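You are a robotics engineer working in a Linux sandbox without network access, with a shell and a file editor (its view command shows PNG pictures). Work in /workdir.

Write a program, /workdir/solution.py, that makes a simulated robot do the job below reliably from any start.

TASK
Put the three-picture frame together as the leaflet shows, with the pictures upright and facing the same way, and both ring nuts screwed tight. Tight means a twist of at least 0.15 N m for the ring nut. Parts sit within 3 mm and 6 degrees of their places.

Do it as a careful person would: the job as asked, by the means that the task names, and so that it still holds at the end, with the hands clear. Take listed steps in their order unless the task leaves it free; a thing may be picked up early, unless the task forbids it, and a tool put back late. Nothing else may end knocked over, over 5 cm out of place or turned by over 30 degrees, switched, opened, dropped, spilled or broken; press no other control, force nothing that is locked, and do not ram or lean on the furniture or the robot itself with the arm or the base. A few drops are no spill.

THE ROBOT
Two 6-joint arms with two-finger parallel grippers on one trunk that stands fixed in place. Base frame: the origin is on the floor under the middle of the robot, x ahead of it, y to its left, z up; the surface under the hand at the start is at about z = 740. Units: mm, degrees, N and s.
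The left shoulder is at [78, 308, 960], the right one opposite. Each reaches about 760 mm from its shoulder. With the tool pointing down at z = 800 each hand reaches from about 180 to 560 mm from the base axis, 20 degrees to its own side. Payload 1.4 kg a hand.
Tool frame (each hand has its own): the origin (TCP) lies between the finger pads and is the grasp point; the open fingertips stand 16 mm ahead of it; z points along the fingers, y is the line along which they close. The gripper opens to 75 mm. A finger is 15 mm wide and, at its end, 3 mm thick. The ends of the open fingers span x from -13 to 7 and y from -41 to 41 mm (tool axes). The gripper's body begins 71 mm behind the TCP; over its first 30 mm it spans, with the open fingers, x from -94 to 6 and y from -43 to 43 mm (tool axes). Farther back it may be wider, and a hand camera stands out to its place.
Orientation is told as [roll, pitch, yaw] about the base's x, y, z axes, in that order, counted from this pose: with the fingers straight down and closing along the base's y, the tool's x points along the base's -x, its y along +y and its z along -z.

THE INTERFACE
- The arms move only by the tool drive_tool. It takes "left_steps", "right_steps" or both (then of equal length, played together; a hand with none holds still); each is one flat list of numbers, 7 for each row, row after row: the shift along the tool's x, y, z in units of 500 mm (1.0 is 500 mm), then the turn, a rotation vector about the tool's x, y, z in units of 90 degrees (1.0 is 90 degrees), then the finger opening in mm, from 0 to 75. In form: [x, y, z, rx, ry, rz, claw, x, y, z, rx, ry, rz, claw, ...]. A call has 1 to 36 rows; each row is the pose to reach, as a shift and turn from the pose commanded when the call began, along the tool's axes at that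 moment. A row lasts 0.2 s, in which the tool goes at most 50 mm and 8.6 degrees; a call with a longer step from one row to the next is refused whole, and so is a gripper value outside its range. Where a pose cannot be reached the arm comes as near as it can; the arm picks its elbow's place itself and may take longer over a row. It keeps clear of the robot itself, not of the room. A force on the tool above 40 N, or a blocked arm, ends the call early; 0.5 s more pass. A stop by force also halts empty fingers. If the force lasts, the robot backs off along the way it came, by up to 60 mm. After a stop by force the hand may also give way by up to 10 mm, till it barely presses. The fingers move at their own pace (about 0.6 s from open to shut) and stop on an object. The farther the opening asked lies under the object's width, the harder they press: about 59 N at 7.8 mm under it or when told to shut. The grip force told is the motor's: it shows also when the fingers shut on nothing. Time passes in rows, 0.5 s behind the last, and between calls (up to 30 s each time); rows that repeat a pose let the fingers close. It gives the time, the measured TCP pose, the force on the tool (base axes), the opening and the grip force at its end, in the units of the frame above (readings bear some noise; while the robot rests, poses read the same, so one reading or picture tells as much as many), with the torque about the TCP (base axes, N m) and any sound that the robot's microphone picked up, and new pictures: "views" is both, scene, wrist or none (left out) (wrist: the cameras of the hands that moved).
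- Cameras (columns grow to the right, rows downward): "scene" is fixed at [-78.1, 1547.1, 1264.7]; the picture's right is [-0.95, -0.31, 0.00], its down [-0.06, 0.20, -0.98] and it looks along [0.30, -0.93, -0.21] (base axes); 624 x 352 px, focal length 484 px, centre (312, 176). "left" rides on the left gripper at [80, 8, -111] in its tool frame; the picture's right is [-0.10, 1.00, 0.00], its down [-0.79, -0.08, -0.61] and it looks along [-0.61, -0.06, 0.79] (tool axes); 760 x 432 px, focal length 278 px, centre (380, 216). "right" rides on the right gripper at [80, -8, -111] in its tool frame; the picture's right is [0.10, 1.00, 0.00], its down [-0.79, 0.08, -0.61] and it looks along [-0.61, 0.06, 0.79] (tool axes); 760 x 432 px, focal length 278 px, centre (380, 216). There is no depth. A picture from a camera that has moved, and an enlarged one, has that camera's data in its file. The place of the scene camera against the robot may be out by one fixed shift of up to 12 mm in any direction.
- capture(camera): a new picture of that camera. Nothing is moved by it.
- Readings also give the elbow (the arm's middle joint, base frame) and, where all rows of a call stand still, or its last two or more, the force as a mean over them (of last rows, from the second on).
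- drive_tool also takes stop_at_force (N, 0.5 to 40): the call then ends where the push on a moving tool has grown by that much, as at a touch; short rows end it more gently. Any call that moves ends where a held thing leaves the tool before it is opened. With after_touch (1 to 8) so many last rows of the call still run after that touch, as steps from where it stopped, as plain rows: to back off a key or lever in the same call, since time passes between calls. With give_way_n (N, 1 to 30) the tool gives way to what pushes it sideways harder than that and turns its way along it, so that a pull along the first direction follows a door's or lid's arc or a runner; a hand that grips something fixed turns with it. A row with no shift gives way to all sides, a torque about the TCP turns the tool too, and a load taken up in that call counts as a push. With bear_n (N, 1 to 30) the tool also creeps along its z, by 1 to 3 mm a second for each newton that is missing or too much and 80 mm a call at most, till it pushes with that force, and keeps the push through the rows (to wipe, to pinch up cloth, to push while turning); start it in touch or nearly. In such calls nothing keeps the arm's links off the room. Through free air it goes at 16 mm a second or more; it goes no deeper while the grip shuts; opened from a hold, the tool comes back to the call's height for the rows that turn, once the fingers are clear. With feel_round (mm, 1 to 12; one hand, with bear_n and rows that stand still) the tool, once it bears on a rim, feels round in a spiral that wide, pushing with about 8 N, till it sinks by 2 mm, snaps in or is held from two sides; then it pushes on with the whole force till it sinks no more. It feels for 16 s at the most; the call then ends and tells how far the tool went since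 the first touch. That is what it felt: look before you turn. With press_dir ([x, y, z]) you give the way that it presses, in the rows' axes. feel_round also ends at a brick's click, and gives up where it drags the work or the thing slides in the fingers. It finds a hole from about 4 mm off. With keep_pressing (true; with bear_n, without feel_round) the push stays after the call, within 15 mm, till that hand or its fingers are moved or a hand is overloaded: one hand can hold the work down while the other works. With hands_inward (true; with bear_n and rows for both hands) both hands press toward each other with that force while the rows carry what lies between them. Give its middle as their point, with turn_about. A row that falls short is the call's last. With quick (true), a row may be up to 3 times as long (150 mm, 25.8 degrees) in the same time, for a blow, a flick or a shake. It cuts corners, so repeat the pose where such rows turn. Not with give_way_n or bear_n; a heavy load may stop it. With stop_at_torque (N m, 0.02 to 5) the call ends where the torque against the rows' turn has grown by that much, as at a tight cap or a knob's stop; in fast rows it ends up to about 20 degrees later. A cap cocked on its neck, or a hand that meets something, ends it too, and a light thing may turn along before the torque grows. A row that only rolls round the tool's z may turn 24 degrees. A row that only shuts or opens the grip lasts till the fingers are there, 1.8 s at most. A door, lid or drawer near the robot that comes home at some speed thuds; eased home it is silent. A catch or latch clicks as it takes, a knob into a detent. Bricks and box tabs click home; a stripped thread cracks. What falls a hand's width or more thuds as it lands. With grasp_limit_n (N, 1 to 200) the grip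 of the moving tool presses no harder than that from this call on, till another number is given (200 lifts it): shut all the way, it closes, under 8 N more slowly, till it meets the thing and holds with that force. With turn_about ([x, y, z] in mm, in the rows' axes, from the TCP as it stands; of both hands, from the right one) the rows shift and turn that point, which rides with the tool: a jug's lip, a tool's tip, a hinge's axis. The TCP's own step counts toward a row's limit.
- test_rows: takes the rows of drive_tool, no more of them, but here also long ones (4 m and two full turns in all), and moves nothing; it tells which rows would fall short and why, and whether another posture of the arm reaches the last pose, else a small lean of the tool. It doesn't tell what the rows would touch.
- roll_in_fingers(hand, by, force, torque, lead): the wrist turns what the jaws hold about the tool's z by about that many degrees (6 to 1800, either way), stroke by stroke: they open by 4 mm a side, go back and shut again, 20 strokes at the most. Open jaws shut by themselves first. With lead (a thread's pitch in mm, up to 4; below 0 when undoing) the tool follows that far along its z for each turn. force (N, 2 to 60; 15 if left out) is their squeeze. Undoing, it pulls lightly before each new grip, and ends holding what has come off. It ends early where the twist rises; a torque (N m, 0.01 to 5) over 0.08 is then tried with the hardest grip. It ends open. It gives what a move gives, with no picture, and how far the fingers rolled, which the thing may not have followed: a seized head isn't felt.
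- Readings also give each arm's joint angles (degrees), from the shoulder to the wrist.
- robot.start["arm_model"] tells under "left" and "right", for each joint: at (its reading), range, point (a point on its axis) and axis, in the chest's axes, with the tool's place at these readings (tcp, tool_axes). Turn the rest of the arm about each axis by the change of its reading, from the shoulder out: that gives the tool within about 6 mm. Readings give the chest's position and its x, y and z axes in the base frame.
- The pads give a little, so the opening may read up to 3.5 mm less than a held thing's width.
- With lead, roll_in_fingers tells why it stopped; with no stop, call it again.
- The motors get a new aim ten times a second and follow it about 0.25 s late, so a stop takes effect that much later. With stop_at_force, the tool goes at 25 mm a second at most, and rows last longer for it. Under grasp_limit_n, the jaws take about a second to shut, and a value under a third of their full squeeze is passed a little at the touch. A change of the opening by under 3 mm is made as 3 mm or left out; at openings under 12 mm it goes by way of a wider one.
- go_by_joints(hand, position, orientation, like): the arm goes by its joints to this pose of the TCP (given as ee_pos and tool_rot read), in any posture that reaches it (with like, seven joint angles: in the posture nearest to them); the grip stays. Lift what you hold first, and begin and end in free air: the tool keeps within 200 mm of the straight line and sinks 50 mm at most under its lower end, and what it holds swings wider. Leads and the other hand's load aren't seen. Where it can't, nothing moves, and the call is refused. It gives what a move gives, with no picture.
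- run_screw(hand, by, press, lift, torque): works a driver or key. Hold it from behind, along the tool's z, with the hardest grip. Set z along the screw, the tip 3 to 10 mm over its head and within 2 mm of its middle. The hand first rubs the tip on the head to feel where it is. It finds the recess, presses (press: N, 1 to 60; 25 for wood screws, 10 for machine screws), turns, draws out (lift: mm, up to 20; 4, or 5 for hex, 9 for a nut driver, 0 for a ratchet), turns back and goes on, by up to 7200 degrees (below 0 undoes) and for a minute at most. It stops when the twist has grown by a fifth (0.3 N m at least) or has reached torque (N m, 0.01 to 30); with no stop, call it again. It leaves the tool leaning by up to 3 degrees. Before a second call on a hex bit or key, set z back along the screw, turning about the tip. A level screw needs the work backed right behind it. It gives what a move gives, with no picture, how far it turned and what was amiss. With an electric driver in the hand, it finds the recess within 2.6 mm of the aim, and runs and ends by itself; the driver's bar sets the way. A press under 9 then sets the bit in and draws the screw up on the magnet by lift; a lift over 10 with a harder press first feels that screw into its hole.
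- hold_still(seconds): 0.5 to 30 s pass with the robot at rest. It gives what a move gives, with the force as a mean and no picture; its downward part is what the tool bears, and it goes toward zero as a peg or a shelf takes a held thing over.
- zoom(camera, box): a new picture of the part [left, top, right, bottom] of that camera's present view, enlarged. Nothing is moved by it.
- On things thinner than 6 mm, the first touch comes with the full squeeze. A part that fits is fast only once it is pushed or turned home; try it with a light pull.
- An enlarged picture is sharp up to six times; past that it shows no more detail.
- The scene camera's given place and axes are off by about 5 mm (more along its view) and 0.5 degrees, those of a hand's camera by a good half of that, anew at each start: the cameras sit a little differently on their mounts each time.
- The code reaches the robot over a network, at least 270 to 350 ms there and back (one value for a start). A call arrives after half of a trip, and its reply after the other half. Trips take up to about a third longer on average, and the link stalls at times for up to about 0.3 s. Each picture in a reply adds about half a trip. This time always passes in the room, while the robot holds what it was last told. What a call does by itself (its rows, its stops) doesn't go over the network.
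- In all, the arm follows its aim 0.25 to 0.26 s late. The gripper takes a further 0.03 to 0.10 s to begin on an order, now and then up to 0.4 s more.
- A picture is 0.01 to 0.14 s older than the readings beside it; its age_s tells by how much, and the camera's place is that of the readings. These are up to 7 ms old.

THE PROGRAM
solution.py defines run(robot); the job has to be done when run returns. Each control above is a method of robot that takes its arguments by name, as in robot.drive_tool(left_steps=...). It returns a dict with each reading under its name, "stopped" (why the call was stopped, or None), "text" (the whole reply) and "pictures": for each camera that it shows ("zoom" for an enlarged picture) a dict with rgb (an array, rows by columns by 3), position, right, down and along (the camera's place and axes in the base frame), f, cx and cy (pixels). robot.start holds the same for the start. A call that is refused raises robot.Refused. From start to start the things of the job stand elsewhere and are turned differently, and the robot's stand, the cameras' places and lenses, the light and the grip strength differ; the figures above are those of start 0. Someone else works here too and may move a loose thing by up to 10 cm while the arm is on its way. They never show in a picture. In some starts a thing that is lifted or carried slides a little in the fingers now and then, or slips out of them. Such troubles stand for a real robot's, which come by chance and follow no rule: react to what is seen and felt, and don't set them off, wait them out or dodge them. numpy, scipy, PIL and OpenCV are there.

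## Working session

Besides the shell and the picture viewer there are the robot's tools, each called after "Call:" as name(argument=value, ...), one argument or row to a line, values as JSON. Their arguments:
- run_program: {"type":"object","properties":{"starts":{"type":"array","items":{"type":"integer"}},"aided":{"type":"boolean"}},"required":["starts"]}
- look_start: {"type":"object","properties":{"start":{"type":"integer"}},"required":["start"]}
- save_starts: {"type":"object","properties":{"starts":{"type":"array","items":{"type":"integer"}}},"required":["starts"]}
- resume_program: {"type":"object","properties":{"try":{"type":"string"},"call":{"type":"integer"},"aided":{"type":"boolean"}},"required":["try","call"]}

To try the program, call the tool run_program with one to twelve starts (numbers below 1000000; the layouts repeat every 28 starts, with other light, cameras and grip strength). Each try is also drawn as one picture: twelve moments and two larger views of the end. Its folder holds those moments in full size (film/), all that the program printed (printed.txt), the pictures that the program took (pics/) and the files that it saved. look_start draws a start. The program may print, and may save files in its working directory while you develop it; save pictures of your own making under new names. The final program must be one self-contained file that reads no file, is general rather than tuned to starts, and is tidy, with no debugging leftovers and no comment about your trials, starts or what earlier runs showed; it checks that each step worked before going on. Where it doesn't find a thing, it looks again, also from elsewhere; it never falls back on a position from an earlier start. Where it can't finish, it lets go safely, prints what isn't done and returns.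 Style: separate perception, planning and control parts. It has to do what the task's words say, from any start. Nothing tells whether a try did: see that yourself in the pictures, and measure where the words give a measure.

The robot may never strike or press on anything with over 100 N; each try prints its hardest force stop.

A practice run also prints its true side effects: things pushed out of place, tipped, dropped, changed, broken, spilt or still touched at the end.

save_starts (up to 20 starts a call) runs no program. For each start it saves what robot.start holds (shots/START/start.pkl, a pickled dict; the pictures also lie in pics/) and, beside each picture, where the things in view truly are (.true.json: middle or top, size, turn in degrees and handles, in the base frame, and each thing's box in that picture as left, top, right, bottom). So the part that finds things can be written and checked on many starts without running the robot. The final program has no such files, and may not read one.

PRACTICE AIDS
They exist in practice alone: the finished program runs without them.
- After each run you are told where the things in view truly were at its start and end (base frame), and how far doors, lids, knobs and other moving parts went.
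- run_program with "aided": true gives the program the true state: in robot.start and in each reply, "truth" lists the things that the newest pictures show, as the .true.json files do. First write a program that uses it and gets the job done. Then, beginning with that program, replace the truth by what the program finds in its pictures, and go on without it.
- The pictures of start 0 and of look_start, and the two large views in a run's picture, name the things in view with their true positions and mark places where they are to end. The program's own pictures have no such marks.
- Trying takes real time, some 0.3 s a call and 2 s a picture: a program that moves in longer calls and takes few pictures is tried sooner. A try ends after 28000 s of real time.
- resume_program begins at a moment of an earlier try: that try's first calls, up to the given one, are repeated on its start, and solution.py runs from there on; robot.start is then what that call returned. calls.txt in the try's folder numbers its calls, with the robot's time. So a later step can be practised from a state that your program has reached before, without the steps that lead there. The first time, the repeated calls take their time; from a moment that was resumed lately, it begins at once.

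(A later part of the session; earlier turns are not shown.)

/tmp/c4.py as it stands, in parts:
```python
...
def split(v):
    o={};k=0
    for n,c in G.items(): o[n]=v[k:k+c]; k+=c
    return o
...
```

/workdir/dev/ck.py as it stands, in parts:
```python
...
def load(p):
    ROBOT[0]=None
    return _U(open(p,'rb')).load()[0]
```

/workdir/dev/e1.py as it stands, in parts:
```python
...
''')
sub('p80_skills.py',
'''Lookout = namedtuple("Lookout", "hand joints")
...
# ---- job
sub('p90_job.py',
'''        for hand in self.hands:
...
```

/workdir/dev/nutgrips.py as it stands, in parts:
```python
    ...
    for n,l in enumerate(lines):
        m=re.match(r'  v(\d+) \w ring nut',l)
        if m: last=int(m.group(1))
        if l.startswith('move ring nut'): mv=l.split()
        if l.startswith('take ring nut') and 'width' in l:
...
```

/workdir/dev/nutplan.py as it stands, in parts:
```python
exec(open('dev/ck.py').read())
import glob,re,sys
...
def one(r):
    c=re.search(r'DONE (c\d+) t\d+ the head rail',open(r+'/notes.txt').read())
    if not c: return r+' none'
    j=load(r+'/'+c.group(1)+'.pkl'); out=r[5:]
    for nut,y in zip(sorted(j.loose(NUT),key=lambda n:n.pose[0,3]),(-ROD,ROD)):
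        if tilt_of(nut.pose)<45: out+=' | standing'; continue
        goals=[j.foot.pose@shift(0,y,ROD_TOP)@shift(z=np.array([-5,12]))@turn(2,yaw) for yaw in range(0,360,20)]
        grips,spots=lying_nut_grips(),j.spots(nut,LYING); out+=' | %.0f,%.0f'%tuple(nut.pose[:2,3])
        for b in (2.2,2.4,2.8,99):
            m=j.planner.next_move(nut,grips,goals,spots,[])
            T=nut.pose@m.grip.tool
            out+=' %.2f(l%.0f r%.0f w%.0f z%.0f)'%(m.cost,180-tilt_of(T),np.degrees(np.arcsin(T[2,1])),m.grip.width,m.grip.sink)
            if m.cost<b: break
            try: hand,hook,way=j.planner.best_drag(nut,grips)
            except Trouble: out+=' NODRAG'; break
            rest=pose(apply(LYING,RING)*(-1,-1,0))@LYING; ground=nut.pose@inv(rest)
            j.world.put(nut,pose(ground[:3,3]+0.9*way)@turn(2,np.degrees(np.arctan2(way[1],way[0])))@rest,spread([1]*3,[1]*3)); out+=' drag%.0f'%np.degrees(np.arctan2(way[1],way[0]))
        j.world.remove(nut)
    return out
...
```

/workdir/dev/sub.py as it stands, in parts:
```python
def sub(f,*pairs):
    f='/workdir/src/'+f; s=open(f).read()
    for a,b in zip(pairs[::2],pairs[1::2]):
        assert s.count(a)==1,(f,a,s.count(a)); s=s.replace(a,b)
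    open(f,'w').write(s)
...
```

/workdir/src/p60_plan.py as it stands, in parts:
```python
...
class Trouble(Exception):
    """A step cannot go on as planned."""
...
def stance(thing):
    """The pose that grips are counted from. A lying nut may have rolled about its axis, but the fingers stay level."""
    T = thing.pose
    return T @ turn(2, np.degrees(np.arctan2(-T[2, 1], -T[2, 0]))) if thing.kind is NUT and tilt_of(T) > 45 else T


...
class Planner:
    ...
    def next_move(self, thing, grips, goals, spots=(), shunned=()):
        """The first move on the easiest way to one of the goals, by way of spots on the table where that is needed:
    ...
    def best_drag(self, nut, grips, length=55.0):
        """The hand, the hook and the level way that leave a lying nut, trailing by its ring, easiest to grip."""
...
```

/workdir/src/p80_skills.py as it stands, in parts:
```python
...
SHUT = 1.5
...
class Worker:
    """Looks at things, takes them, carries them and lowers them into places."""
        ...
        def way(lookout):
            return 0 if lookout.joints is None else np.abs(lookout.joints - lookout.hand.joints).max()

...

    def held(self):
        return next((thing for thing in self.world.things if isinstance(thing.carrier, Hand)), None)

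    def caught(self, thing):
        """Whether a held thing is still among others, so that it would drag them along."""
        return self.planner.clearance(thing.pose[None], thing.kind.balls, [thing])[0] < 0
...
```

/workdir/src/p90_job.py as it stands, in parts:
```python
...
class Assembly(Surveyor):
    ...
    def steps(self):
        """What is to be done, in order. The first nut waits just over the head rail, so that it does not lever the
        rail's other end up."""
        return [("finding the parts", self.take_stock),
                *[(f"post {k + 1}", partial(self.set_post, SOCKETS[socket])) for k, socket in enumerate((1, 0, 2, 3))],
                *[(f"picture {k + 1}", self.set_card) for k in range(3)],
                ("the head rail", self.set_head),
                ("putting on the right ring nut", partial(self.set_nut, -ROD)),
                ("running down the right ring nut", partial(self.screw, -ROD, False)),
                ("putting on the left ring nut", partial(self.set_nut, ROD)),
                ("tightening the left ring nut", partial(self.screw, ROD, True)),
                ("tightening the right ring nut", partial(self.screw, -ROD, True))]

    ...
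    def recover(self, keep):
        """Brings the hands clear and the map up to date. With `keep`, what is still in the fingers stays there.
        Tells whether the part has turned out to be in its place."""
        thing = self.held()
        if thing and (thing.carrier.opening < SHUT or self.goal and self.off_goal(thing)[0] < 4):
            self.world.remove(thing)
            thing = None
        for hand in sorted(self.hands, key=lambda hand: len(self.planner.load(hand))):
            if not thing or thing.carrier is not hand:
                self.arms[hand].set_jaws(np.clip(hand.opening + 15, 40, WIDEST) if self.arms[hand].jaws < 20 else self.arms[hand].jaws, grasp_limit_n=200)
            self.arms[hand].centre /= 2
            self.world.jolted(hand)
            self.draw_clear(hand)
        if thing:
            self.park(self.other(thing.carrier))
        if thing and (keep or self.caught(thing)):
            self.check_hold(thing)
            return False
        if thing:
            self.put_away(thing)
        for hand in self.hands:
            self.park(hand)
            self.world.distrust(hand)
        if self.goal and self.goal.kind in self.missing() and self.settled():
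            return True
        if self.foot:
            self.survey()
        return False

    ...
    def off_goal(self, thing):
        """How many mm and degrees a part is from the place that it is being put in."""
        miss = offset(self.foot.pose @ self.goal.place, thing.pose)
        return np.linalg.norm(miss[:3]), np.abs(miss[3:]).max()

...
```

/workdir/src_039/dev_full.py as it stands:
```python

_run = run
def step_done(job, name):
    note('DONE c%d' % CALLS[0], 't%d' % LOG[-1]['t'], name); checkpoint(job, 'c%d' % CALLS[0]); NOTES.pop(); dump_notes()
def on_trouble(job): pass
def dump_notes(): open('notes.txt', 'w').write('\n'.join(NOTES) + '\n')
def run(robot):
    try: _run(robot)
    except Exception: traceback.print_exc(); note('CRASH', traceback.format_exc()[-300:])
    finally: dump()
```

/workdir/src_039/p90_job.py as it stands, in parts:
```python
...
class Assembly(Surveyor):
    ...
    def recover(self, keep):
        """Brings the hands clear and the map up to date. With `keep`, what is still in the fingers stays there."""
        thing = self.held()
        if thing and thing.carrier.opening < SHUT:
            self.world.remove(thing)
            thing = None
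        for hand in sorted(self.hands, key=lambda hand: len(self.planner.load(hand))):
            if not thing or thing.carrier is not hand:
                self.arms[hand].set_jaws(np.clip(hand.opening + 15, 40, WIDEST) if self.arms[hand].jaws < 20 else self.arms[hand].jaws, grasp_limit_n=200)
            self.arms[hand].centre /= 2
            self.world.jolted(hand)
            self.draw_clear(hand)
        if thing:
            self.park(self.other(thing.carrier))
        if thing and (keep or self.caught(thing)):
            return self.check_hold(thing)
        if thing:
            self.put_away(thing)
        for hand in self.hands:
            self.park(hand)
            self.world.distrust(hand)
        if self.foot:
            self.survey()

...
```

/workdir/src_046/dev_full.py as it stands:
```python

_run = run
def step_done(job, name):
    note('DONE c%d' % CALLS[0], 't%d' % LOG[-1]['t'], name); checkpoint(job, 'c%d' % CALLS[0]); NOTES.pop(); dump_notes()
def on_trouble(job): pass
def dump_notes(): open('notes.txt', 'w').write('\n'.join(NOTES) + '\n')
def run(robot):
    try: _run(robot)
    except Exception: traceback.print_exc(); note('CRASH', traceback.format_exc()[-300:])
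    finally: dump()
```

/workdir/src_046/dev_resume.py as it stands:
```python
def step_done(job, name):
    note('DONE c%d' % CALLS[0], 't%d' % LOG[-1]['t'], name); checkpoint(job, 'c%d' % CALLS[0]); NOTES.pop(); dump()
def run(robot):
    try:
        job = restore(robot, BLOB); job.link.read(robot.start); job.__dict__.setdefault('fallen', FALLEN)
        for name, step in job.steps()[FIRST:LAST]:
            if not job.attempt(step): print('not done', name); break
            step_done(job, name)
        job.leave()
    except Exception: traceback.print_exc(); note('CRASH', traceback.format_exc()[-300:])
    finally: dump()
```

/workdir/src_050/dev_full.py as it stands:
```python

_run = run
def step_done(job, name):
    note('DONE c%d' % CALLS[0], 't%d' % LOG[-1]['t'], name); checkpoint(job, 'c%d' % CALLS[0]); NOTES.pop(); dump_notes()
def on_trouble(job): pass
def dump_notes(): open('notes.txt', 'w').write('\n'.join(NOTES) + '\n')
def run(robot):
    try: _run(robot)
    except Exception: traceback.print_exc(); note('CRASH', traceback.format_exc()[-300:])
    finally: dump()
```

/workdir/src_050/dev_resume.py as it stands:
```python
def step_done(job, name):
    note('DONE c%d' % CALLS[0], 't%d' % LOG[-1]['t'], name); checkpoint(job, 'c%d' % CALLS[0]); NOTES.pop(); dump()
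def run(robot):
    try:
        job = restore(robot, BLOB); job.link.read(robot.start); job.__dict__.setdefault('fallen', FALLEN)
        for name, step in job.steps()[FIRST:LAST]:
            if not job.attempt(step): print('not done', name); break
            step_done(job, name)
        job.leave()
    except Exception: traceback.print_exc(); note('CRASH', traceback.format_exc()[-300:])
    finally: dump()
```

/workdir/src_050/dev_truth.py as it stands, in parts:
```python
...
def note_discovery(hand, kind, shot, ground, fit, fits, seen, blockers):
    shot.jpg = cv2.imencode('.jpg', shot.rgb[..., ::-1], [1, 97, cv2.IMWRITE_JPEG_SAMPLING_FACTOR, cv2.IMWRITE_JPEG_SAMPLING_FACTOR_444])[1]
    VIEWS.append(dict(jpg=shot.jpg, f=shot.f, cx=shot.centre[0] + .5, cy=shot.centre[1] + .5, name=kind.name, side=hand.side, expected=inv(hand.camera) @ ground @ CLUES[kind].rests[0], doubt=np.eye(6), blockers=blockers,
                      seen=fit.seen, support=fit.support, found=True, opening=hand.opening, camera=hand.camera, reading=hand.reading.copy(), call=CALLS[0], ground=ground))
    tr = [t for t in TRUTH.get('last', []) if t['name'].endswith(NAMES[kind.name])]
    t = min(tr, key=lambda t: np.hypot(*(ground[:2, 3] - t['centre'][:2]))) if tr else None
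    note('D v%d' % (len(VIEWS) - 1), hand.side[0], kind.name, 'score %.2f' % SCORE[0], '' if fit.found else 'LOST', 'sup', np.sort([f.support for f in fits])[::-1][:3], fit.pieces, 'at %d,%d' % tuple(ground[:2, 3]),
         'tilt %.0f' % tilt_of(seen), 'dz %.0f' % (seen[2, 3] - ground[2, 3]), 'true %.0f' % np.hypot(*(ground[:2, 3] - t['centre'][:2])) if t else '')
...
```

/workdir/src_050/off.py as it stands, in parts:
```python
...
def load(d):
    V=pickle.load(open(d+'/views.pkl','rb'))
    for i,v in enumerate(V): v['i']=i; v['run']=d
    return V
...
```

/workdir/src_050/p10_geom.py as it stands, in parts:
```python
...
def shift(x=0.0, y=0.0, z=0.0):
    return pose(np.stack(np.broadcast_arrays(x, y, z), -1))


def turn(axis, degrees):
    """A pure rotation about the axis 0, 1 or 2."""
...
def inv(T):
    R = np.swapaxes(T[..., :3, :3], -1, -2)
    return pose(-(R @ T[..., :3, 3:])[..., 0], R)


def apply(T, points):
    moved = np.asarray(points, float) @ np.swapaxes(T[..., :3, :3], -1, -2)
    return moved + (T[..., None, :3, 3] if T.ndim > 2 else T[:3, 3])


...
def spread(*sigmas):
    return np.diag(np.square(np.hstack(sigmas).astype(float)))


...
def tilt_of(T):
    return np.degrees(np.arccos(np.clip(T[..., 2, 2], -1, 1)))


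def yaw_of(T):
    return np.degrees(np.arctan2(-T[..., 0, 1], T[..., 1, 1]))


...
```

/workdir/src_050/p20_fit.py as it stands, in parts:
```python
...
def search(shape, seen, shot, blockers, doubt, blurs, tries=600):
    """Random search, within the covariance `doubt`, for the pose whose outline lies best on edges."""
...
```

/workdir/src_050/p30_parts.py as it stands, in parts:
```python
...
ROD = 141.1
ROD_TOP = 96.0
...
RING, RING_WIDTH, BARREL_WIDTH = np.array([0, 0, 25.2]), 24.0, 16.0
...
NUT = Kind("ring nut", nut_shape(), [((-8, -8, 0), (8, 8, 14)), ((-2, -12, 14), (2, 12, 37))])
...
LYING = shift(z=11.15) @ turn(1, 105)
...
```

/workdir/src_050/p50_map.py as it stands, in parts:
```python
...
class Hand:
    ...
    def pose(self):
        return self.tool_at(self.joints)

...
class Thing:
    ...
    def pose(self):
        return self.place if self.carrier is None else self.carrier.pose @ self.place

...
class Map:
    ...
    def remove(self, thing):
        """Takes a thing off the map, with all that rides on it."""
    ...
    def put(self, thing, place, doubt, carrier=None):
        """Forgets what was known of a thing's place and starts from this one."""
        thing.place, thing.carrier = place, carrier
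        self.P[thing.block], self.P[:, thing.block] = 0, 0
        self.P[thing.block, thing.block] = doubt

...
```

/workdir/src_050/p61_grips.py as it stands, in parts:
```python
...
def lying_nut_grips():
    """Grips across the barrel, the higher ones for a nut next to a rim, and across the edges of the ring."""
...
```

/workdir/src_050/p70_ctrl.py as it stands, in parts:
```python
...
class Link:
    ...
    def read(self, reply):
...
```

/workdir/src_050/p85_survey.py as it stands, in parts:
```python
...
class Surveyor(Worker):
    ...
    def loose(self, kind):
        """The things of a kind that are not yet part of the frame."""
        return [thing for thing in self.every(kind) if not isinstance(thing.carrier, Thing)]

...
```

```bash
cd /workdir && python3 - <<'E'
import sys
sys.path.insert(0,'dev')
from sub import *
sub('p80_skills.py', '''    def held(self):
        return next((thing for thing in self.world.things if isinstance(thing.carrier, Hand)), None)
''', '''    def held(self):
        """The thing that is in the fingers, if any. One that has slipped out is taken off the map."""
        thing = next((thing for thing in self.world.things if isinstance(thing.carrier, Hand)), None)
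        return self.world.remove(thing) if thing and thing.carrier.opening < SHUT else thing
''')
sub('p90_job.py', "if thing and (thing.carrier.opening < SHUT or self.goal and self.off_goal(thing)[0] < 4):", "if thing and self.goal and self.off_goal(thing)[0] < 4:")
E
sed -n '/    def remove/,/    def put/p' src/p50_map.py; ./mk.sh src/dev_truth.py src/dev_full.py; cat > dev/nutplan2.py <<'E'
exec(open('dev/ck.py').read())
import glob,re,sys
from multiprocessing import Pool
def one(r):
    txt=open(r+'/notes.txt').read(); L=txt.split('\n'); V=pickle.load(open(r+'/views.pkl','rb')); out=r[5:]
    for name,y in (('the head rail',-ROD),('running down the right ring nut',ROD)):
        c=re.search(r'DONE (c\d+) t\d+ '+name,txt)
        if not c: continue
        j=load(r+'/'+c.group(1)+'.pkl'); n0=next(n for n,l in enumerate(L) if l.startswith(c.group(0)))
        n=next(n for n in range(n0,len(L)) if L[n].startswith(('move ring nut','  hook')))
        i=int(next(re.match(r'  v(\d+) \w ring nut',l) for l in L[n-1 if L[n].startswith('  hook') else n:] if re.match(r'  v(\d+) \w ring nut',l)).group(1))
        T=V[i]['camera']@V[i]['expected']; nut=min(j.loose(NUT),key=lambda n:np.linalg.norm(n.pose[:3,3]-T[:3,3])); j.world.put(nut,T,spread([1]*3,[1]*3))
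        if tilt_of(nut.pose)<45: out+=' | standing'; continue
        goals=[j.foot.pose@shift(0,y,ROD_TOP)@shift(z=np.array([-5,12]))@turn(2,yaw) for yaw in range(0,360,20)]
        grips,spots=lying_nut_grips(),j.spots(nut,LYING); out+=' | %.0f,%.0f,%.0f roll %.0f pitch %.0f was %s'%(*nut.pose[:3,3],yaw_of(inv(stance(nut))@T),tilt_of(T)-105,L[n].split()[3])
        for b in (2.2,2.4,2.8,99):
            m=j.planner.next_move(nut,grips,goals,spots,[])
            T=stance(nut)@m.grip.tool
            out+=' %.2f(l%.0f r%.0f w%.0f z%.0f)'%(m.cost,180-tilt_of(T),np.degrees(np.arcsin(T[2,1])),m.grip.width,m.grip.sink)
            if m.cost<b: break
            try: hand,hook,way=j.planner.best_drag(nut,grips)
            except Trouble: out+=' NODRAG'; break
            rest=pose(apply(LYING,RING)*(-1,-1,0))@LYING; ground=stance(nut)@inv(rest)
            j.world.put(nut,pose(ground[:3,3]+0.9*way)@turn(2,np.degrees(np.arctan2(way[1],way[0])))@rest,spread([1]*3,[1]*3)); out+=' drag%.0f'%np.degrees(np.arctan2(way[1],way[0]))
    return out
with Pool(2) as p:
    for o in p.map(one,sorted(sum([glob.glob(a) for a in sys.argv[1:]],[]))): print(o)
E
python3 dev/nutplan2.py 'runs/050_*' 'runs/04[678]_*'
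```

```text
    def remove(self, thing):
        """Takes a thing off the map, with all that rides on it."""
        for rider in [rider for rider in self.things if rider.carrier is thing]:
            self.remove(rider)
        self.things.remove(thing)
        self.P = np.delete(np.delete(self.P, thing.block, 0), thing.block, 1)
        for other in self.things:
            if other.block.start > thing.block.start:
                other.block = slice(other.block.start - 6, other.block.stop - 6)

    def put(self, thing, place, doubt, carrier=None):
046_start103 | 455,406,756 roll -0 pitch -0 was 1.36 1.37(l0 r0 w16 z0) | 489,360,755 roll 0 pitch -0 was 1.54 1.54(l0 r-0 w18 z0)
046_start85 | 543,98,751 roll 0 pitch 0 was 1.10 1.10(l21 r-15 w16 z0) | 613,198,754 roll -7 pitch -11 was 1.26 1.18(l28 r15 w16 z0)
046_start87 | 539,249,752 roll 0 pitch -18 was 1.13 1.14(l48 r-0 w16 z0) | 544,307,756 roll 1 pitch 2 was 1.14 1.14(l32 r0 w16 z0)
046_start88 | 581,207,755 roll 1 pitch 0 was 1.18 1.19(l34 r-15 w16 z0) | 606,134,756 roll 0 pitch 0 was 1.11 1.11(l42 r0 w16 z0)
046_start90 | 572,281,755 roll 0 pitch -1 was 1.18 1.18(l15 r15 w18 z0) | 601,365,754 roll -0 pitch -1 was 1.08 1.10(l15 r-15 w16 z0)
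046_start96 | 610,198,756 roll -0 pitch 0 was 1.32 1.32(l44 r15 w16 z0) | 623,48,752 roll 0 pitch 0 was 1.83 2.36(l44 r-15 w18 z2) drag150 1.11(l42 r-0 w16 z0)
046_start98 | 503,335,755 roll 0 pitch -0 was 0.98 0.98(l0 r0 w16 z0) | 628,214,753 roll 0 pitch 0 was 1.37 1.36(l33 r15 w18 z0)
046_start99 | 529,285,755 roll 2 pitch 1 was 1.02 1.02(l1 r-0 w16 z0) | 553,316,756 roll -15 pitch -3 was 1.62 2.05(l17 r-15 w16 z0)
047_start100 | 539,137,755 roll 1 pitch -0 was 1.18 1.18(l30 r-0 w16 z0) | 640,212,751 roll -0 pitch -1 was 1.35 1.50(l45 r15 w18 z0)
047_start101 | 555,281,755 roll -0 pitch -0 was 1.01 1.01(l15 r-0 w16 z0) | 590,349,755 roll -0 pitch -1 was 1.11 1.11(l18 r15 w16 z0)
047_start102 | 554,182,756 roll -1 pitch 1 was 1.06 1.06(l31 r-0 w16 z0) | 556,290,756 roll 0 pitch -0 was 1.11 1.11(l21 r15 w16 z0)
047_start84 | 538,70,757 roll -2 pitch 3 was 1.22 1.23(l36 r-16 w18 z0) | 596,154,757 roll -1 pitch 1 was 1.11 1.12(l34 r15 w16 z0)
047_start86
047_start89 | 559,253,755 roll -1 pitch 3 was 1.00 1.00(l18 r0 w16 z0) | 577,295,752 roll 0 pitch -17 was 1.10 1.11(l32 r0 w16 z0)
047_start92 | 538,161,756 roll -1 pitch 2 was 1.20 1.20(l35 r-15 w16 z0) | 642,308,753 roll 0 pitch 0 was 1.26 1.26(l44 r15 w18 z0)
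047_start93
047_start94 | 561,355,755 roll -1 pitch 0 was 1.04 1.06(l30 r-0 w16 z0) | 571,199,751 roll -0 pitch -1 was 1.06 1.06(l21 r15 w16 z0)
047_start97 | 521,238,755 roll -0 pitch -0 was 1.05 1.07(l15 r15 w16 z0) | 536,175,755 roll 1 pitch 1 was 1.14 1.14(l21 r-15 w16 z0)
048_start100 | 540,138,755 roll 1 pitch -0 was 1.19 1.18(l30 r0 w16 z0) | 640,215,752 roll -0 pitch -1 was 1.35 1.47(l45 r15 w18 z0)
048_start112 | 538,69,755 roll -1 pitch 3 was 1.24 1.27(l36 r-16 w18 z0) | 597,154,755 roll -0 pitch 1 was 1.15 1.15(l34 r15 w16 z0)
048_start113 | 546,98,753 roll 0 pitch -0 was 1.14 1.12(l21 r-15 w16 z0) | 609,198,755 roll -5 pitch -11 was 1.17 1.15(l27 r15 w16 z0)
048_start115 | 539,250,752 roll -0 pitch -18 was 1.14 1.15(l48 r-0 w16 z0) | 544,309,756 roll 1 pitch 3 was 1.12 1.13(l33 r0 w16 z0)
048_start117 | 561,253,754 roll -0 pitch 2 was 0.97 1.02(l17 r0 w16 z0) | 581,296,753 roll 0 pitch -17 was 1.08 1.08(l32 r0 w16 z0)
048_start119 | standing | 692,81,752 roll -11 pitch -2 was -0.60 3.65(l43 r-15 w18 z2) drag-150 3.10(l41 r-30 w18 z0) drag150 1.12(l42 r-0 w16 z0)
048_start124 | 612,198,756 roll -0 pitch 0 was 1.52 1.30(l44 r15 w16 z0) | 627,45,752 roll -0 pitch 0 was 1.95 2.37(l44 r-15 w18 z2) drag150 1.11(l42 r-0 w16 z0)
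048_start86 | 493,144,755 roll -1 pitch 0 was 1.02 1.03(l15 r0 w16 z0) | 507,243,756 roll -0 pitch -0 was 1.18 1.18(l15 r0 w16 z0)
048_start93 | 551,307,755 roll 0 pitch -2 was 1.12 1.14(l15 r-15 w16 z0) | 576,114,751 roll -0 pitch -1 was 1.29 1.29(l33 r15 w18 z0)
048_start94 | 560,357,755 roll -1 pitch 0 was 1.04 1.07(l30 r-0 w16 z0) | 568,202,752 roll 0 pitch -1 was 1.05 1.05(l20 r15 w16 z0)
050_start114 | 497,151,754 roll -2 pitch -0 was 1.42 1.42(l15 r-0 w16 z0) | 509,248,756 roll -0 pitch -0 was 1.19 1.19(l15 r0 w16 z0)
050_start116 | 578,206,755 roll 0 pitch 1 was 1.19 1.21(l34 r-15 w16 z0) | 602,133,755 roll 0 pitch 2 was 1.12 1.14(l44 r0 w16 z0)
050_start118 | 567,283,756 roll -0 pitch -1 was 1.15 1.12(l21 r15 w16 z0) | 593,367,755 roll -0 pitch -0 was 1.06 1.07(l15 r-15 w16 z0)
050_start120 | 535,160,757 roll -0 pitch 1 was 1.19 1.18(l34 r-15 w16 z0) | 639,307,753 roll 0 pitch 0 was 1.26 1.27(l44 r15 w18 z0)
050_start121 | 550,309,755 roll 0 pitch -2 was 1.16 1.16(l18 r-15 w16 z0) | 574,115,750 roll -0 pitch -0 was 1.30 1.31(l33 r15 w18 z0)
050_start122 | 564,355,757 roll -1 pitch 3 was 0.97 0.99(l18 r0 w16 z0) | 574,198,752 roll -0 pitch -1 was 1.05 1.06(l19 r-15 w16 z0)
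050_start123 | standing | 624,341,754 roll 21 pitch -8 was 1.71 1.24(l40 r13 w18 z0)
050_start125 | 524,234,756 roll -0 pitch -0 was 1.03 1.04(l15 r15 w16 z0) | 539,171,755 roll 1 pitch 0 was 1.32 1.30(l15 r0 w24 z2)
050_start126 | 506,336,755 roll 0 pitch -1 was 0.98 0.98(l1 r-0 w16 z0) | 627,216,753 roll -0 pitch 0 was 1.38 1.37(l33 r15 w18 z0)
050_start127 | 528,285,755 roll 1 pitch 1 was 1.00 1.01(l1 r-0 w16 z0) | 557,314,756 roll -14 pitch -2 was 1.96 1.43(l15 r-15 w16 z0)
```

```bash
cd /workdir && python3 - <<'E'
import sys
sys.path.insert(0,'dev')
from sub import *
sub('p80_skills.py', '''        return self.world.remove(thing) if thing and thing.carrier.opening < SHUT else thing
''', '''        if thing and thing.carrier.opening < SHUT:
            self.world.remove(thing)
            return None
        return thing
''')
E
cat > src/dev_blind.py <<'E'
_ch = Worker.check_hold; BLIND = [3]
def blind(self, thing, *a, **k):
    if BLIND[0] > 0:
        BLIND[0] -= 1; raise Trouble('injected')
    return _ch(self, thing, *a, **k)
Worker.check_hold = blind
E
./blob.sh runs/050_start127/c665.pkl; echo 'FIRST, LAST = 11, 12' >> src/dev_blob.py; ./mk.sh src/dev_truth.py src/dev_blob.py src/dev_blind.py src/dev_resume.py
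```

```text
(no output)
```

Call:
resume_program(
  try="050_start127",
  call=665,
  aided=true,
)

```text
start 127: the program ran to its end; ended at 1453 s after 97 calls; force stops 0; side effects: none; picture: runs/051_start127/film.png
truly, at the start (base frame, mm): grooved post middle [308.0, 389.0, 788.0], turned -92.0 degrees; grooved post middle [305.0, 299.0, 788.0], turned -92.0 degrees; grooved post middle [377.0, 387.0, 788.0], turned -92.0 degrees; grooved post middle [375.0, 297.0, 788.0], turned -92.0 degrees; small flower picture middle [405.0, -356.0, 780.0], turned -83.0 degrees; small elephant picture middle [305.0, -369.0, 780.0], turned -83.0 degrees; small fish picture middle [504.0, -344.0, 780.0], turned -83.0 degrees; head rail middle [392.0, -259.0, 753.0], turned 7.0 degrees; ring nut middle [556.0, 331.0, 752.0], turned 172.0 degrees; ring nut middle [522.0, 264.0, 751.0], turned -16.0 degrees; frame post tray middle [406.0, 336.0, 748.0], turned -92.0 degrees; foot rail middle [415.0, 20.0, 815.0], turned -90.0 degrees; frame holder middle [415.0, 20.0, 753.0], turned -90.0 degrees; small picture tray middle [400.0, -321.0, 749.0], turned -83.0 degrees
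truly, at the end (base frame, mm): grooved post middle [415.0, 60.0, 810.0], turned -90.0 degrees; grooved post middle [415.0, 142.0, 810.0], turned 90.0 degrees; grooved post middle [415.0, -102.0, 810.0], turned 90.0 degrees; grooved post middle [415.0, -20.0, 810.0], turned -90.0 degrees; small flower picture middle [415.0, 101.0, 812.0], turned -90.0 degrees; small elephant picture middle [415.0, 20.0, 812.0], turned -90.0 degrees; small fish picture middle [415.0, -61.0, 812.0], turned -90.0 degrees; head rail middle [415.0, 21.0, 856.0], turned 90.0 degrees; ring nut middle [415.0, 161.0, 887.0], turned 125.0 degrees; ring nut middle [415.0, -121.0, 883.0], turned -174.0 degrees; frame post tray middle [406.0, 336.0, 748.0], turned -92.0 degrees; small picture tray middle [400.0, -321.0, 749.0], turned -83.0 degrees
Trouble: injected.
Trouble: injected.
```

```bash
cd /workdir && grep -v "  aim\|level" runs/051_start127/notes.txt | grep -v "  v[0-9]* . \(foot\|head\|tray\|post\|leaflet\)" | cut -c1-150 | head -70
```

```text
D v4 l ring nut score 0.75  sup [0.85 0.76 0.75] 48 at 553,325 tilt 23 dz 1 true 6
move ring nut 1.44 left lean 93 16.00 [426.12 344.12 756.15] False
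  v5 l ring nut z4.1 sup 0.89 60  [-1.22 0.35 0.12 -1.10 -2.40 -10.04] sd [2.30 1.30 1.40 0.60 1.50 5.50] 0.2s
  v6 l ring nut z4.2 sup 0.91 69  [0.46 -1.39 -0.10 -0.06 -1.03 -1.42] sd [1.40 0.60 0.60 0.40 0.70 1.80] 0.2s
  near [-2.43 -1.51 -1.21 0.48 0.26 0.06]
take ring nut left miss [-1.03 -1.15 -0.71 0.19 -0.06 -0.07] width 14.70
TROUBLE c677 injected
TROUBLE c678 injected
ORIENT left False 0.96/66 0.83/39 0.00/0 0.98/5 0.00/0 0.00/0
ORIENT left False 0.96/66 0.83/39 0.00/0 0.98/5 0.00/0 0.00/0
D v21 l leaflet score 0.87  sup [1.00] 25 at 730,10 tilt 2 dz 2 true 12
D v22 l ring nut score 0.91  sup [0.88 0.88 0.88] 46 at 559,319 tilt 31 dz 1 true 11
D v25 l tray score 0.77  sup [0.97] 33 at 450,330 tilt 0 dz -1 true 44
ORIENT right False 0.89/61 0.87/35 0.00/0 0.00/0 0.00/0 0.00/0
ORIENT right False 0.89/61 0.87/35 0.00/0 0.00/0 0.00/0 0.00/0
D v45 r tray score 0.74  sup [0.99] 33 at 440,-320 tilt 0 dz 0 true 40
D v53 l ring nut score 0.69  sup [0.84 0.84 0.84] 50 at 562,319 tilt 26 dz 2 true 12
move ring nut 1.50 left lean 116 16.00 [432.88 339.48 756.14] False
  v54 l ring nut z3.8 sup 0.81 70  [2.60 0.61 -0.04 -2.12 -2.95 0.40] sd [2.10 1.20 1.10 0.50 1.60 7.10] 0.2s
  v55 l ring nut z4.0 sup 0.87 70  [2.04 -0.35 -0.01 -1.25 -3.00 -0.07] sd [1.20 0.50 0.50 0.40 1.20 2.40] 0.0s
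  near [1.70 -0.14 -1.66 0.04 -0.54 -0.43]
  lower 1.78 2.12
take ring nut left miss [-0.86 2.09 -2.14 -0.62 -0.20 -0.41] width 15.00
  v56 l ring nut z3.5 sup 0.81 59  [1.96 -1.11 -0.82 2.02 -7.29 -1.80] sd [2.00 1.60 2.70 5.30 7.80 5.00] 0.2s
  v57 l ring nut z3.5 sup 0.87 58  [-2.25 1.42 0.01 3.04 4.29 1.73] sd [0.80 0.50 0.40 1.20 1.70 2.20] 0.0s
put down 5 [-0.46 0.37 1.30]
  v58 l ring nut z4.4 sup 0.91 70  [1.16 -1.48 -0.10 -1.72 -0.61 -8.35] sd [1.70 1.60 1.50 2.40 2.60 2.90] 0.2s
move ring nut 0.69 left lean 73 24.00 [420.84 160.07 867.90] True
  v59 l ring nut z3.8 sup 0.91 69  [1.39 0.17 -0.28 -0.74 -1.40 -6.88] sd [1.70 1.40 1.50 0.50 1.30 2.90] 0.2s
  v60 l ring nut z4.1 sup 0.87 72  [0.80 -0.09 0.01 -0.42 -1.74 -7.75] sd [1.10 0.50 0.50 0.40 1.10 2.80] 0.0s
  near [-0.20 0.36 -1.13 -0.01 0.15 0.40]
take ring nut left miss [-0.23 0.70 0.33 0.06 -0.29 0.28] width 22.50
  v61 l ring nut z3.6 sup 0.90 64  [1.71 -2.64 -0.57 -5.49 -5.43 -7.09] sd [4.20 2.80 2.80 5.00 8.00 5.00] 0.2s
  view [0.74 0.66 -0.14] [-63.69 278.82 -15.71] q [44.46 24.01 103.14 53.34 156.95 84.67]
  v68 l ring nut z1.6 sup 0.93 42  [0.96 0.01 0.10 -0.32 -1.29 -3.56] sd [1.10 0.20 0.40 0.40 1.20 2.80] 0.0s
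  v71 r ring nut z3.5 sup 0.97 15  [0.15 0.57 -0.11 -0.17 2.11 1.60] sd [1.70 1.40 0.60 0.50 1.20 2.80] 0.1s
  v74 l ring nut z1.3 sup 0.93 32  [2.14 0.05 0.31 -0.20 -2.13 -2.43] sd [5.60 0.80 4.40 1.20 8.00 3.00] 0.1s
  v77 r ring nut z2.7 sup 0.99 10  [-1.57 0.35 -0.17 0.18 3.38 -0.05] sd [2.50 1.40 0.30 0.90 2.40 2.90] 0.1s
  v80 l ring nut z1.6 sup 0.94 42  [0.65 -0.09 0.05 -0.51 -0.86 -3.81] sd [0.90 0.30 0.40 0.80 1.60 2.90] 0.0s
  v83 r ring nut z3.5 sup 0.98 15  [-0.48 0.40 -0.17 -0.30 2.86 -0.27] sd [0.90 1.30 0.30 0.70 1.20 2.90] 0.0s
  v86 l ring nut z1.3 sup 0.93 32  [2.95 0.02 0.34 -0.19 -2.51 -1.24] sd [5.70 0.80 4.40 1.30 8.00 3.10] 0.1s
  v89 r ring nut z2.7 sup 0.99 10  [-2.55 0.48 -0.26 0.35 4.09 -0.44] sd [2.50 1.40 0.30 0.90 2.40 3.00] 0.1s
  PECK c748 [-0.55 0.50 -2.45]
  v92 l ring nut z1.7 sup 0.88 42  [1.00 0.00 0.12 -0.25 -1.09 -3.44] sd [0.90 0.30 0.40 0.90 1.60 3.00] 0.0s
  v95 r ring nut z3.5 sup 0.90 14  [0.58 1.06 -0.14 -0.49 1.70 -1.60] sd [1.20 1.40 0.30 0.70 1.20 3.00] 0.0s
  v98 l ring nut z1.3 sup 0.90 34  [3.49 0.01 0.40 -0.24 -2.94 -2.39] sd [5.70 0.80 4.40 1.30 8.00 3.20] 0.1s
  v101 r ring nut z2.7 sup 0.88 10  [-2.63 0.74 -0.25 0.02 3.99 -0.83] sd [2.30 1.40 0.30 0.90 2.40 3.10] 0.1s
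  nut at [0.47 0.15 -3.01 1.27 -0.37 -0.10]
  v104 l ring nut z1.7 sup 0.81 42  [0.04 -0.17 0.08 -0.68 0.34 -1.88] sd [1.00 0.30 0.40 0.80 1.70 3.10] 0.0s
  v107 r ring nut z3.5 sup 0.83 14  [1.33 0.96 -0.37 -0.54 0.05 -2.27] sd [1.20 1.40 0.30 0.70 1.30 3.00] 0.0s
  v110 l ring nut z1.3 sup 0.93 30  [1.70 -0.03 0.20 -0.19 -0.95 -0.74] sd [5.70 0.80 4.40 1.30 8.00 3.30] 0.1s
  v113 r ring nut z2.7 sup 0.86 10  [-1.21 0.63 -0.14 0.13 1.16 -1.22] sd [1.90 1.30 0.30 0.90 2.00 3.20] 0.1s
  nut at [0.60 0.04 -4.14 0.77 -0.58 -0.09]
  v116 l ring nut z4.2 sup 0.92 70  [-1.28 -0.05 0.64 0.23 0.89 -3.30] sd [1.00 0.70 1.00 2.00 2.00 10.00] 0.2s
SETTLED ring nut True [-0.01 0.01 0.60 0.37 -0.12 -1.93] ([415.0, 161.0, 887.0], 125.0, 0)
DONE c760 t1441 putting on the left ring nut
```

```bash
cd /workdir && ./mk.sh src/dev_truth.py src/dev_full.py && cp -r src src_052
```

```text
(no output)
```

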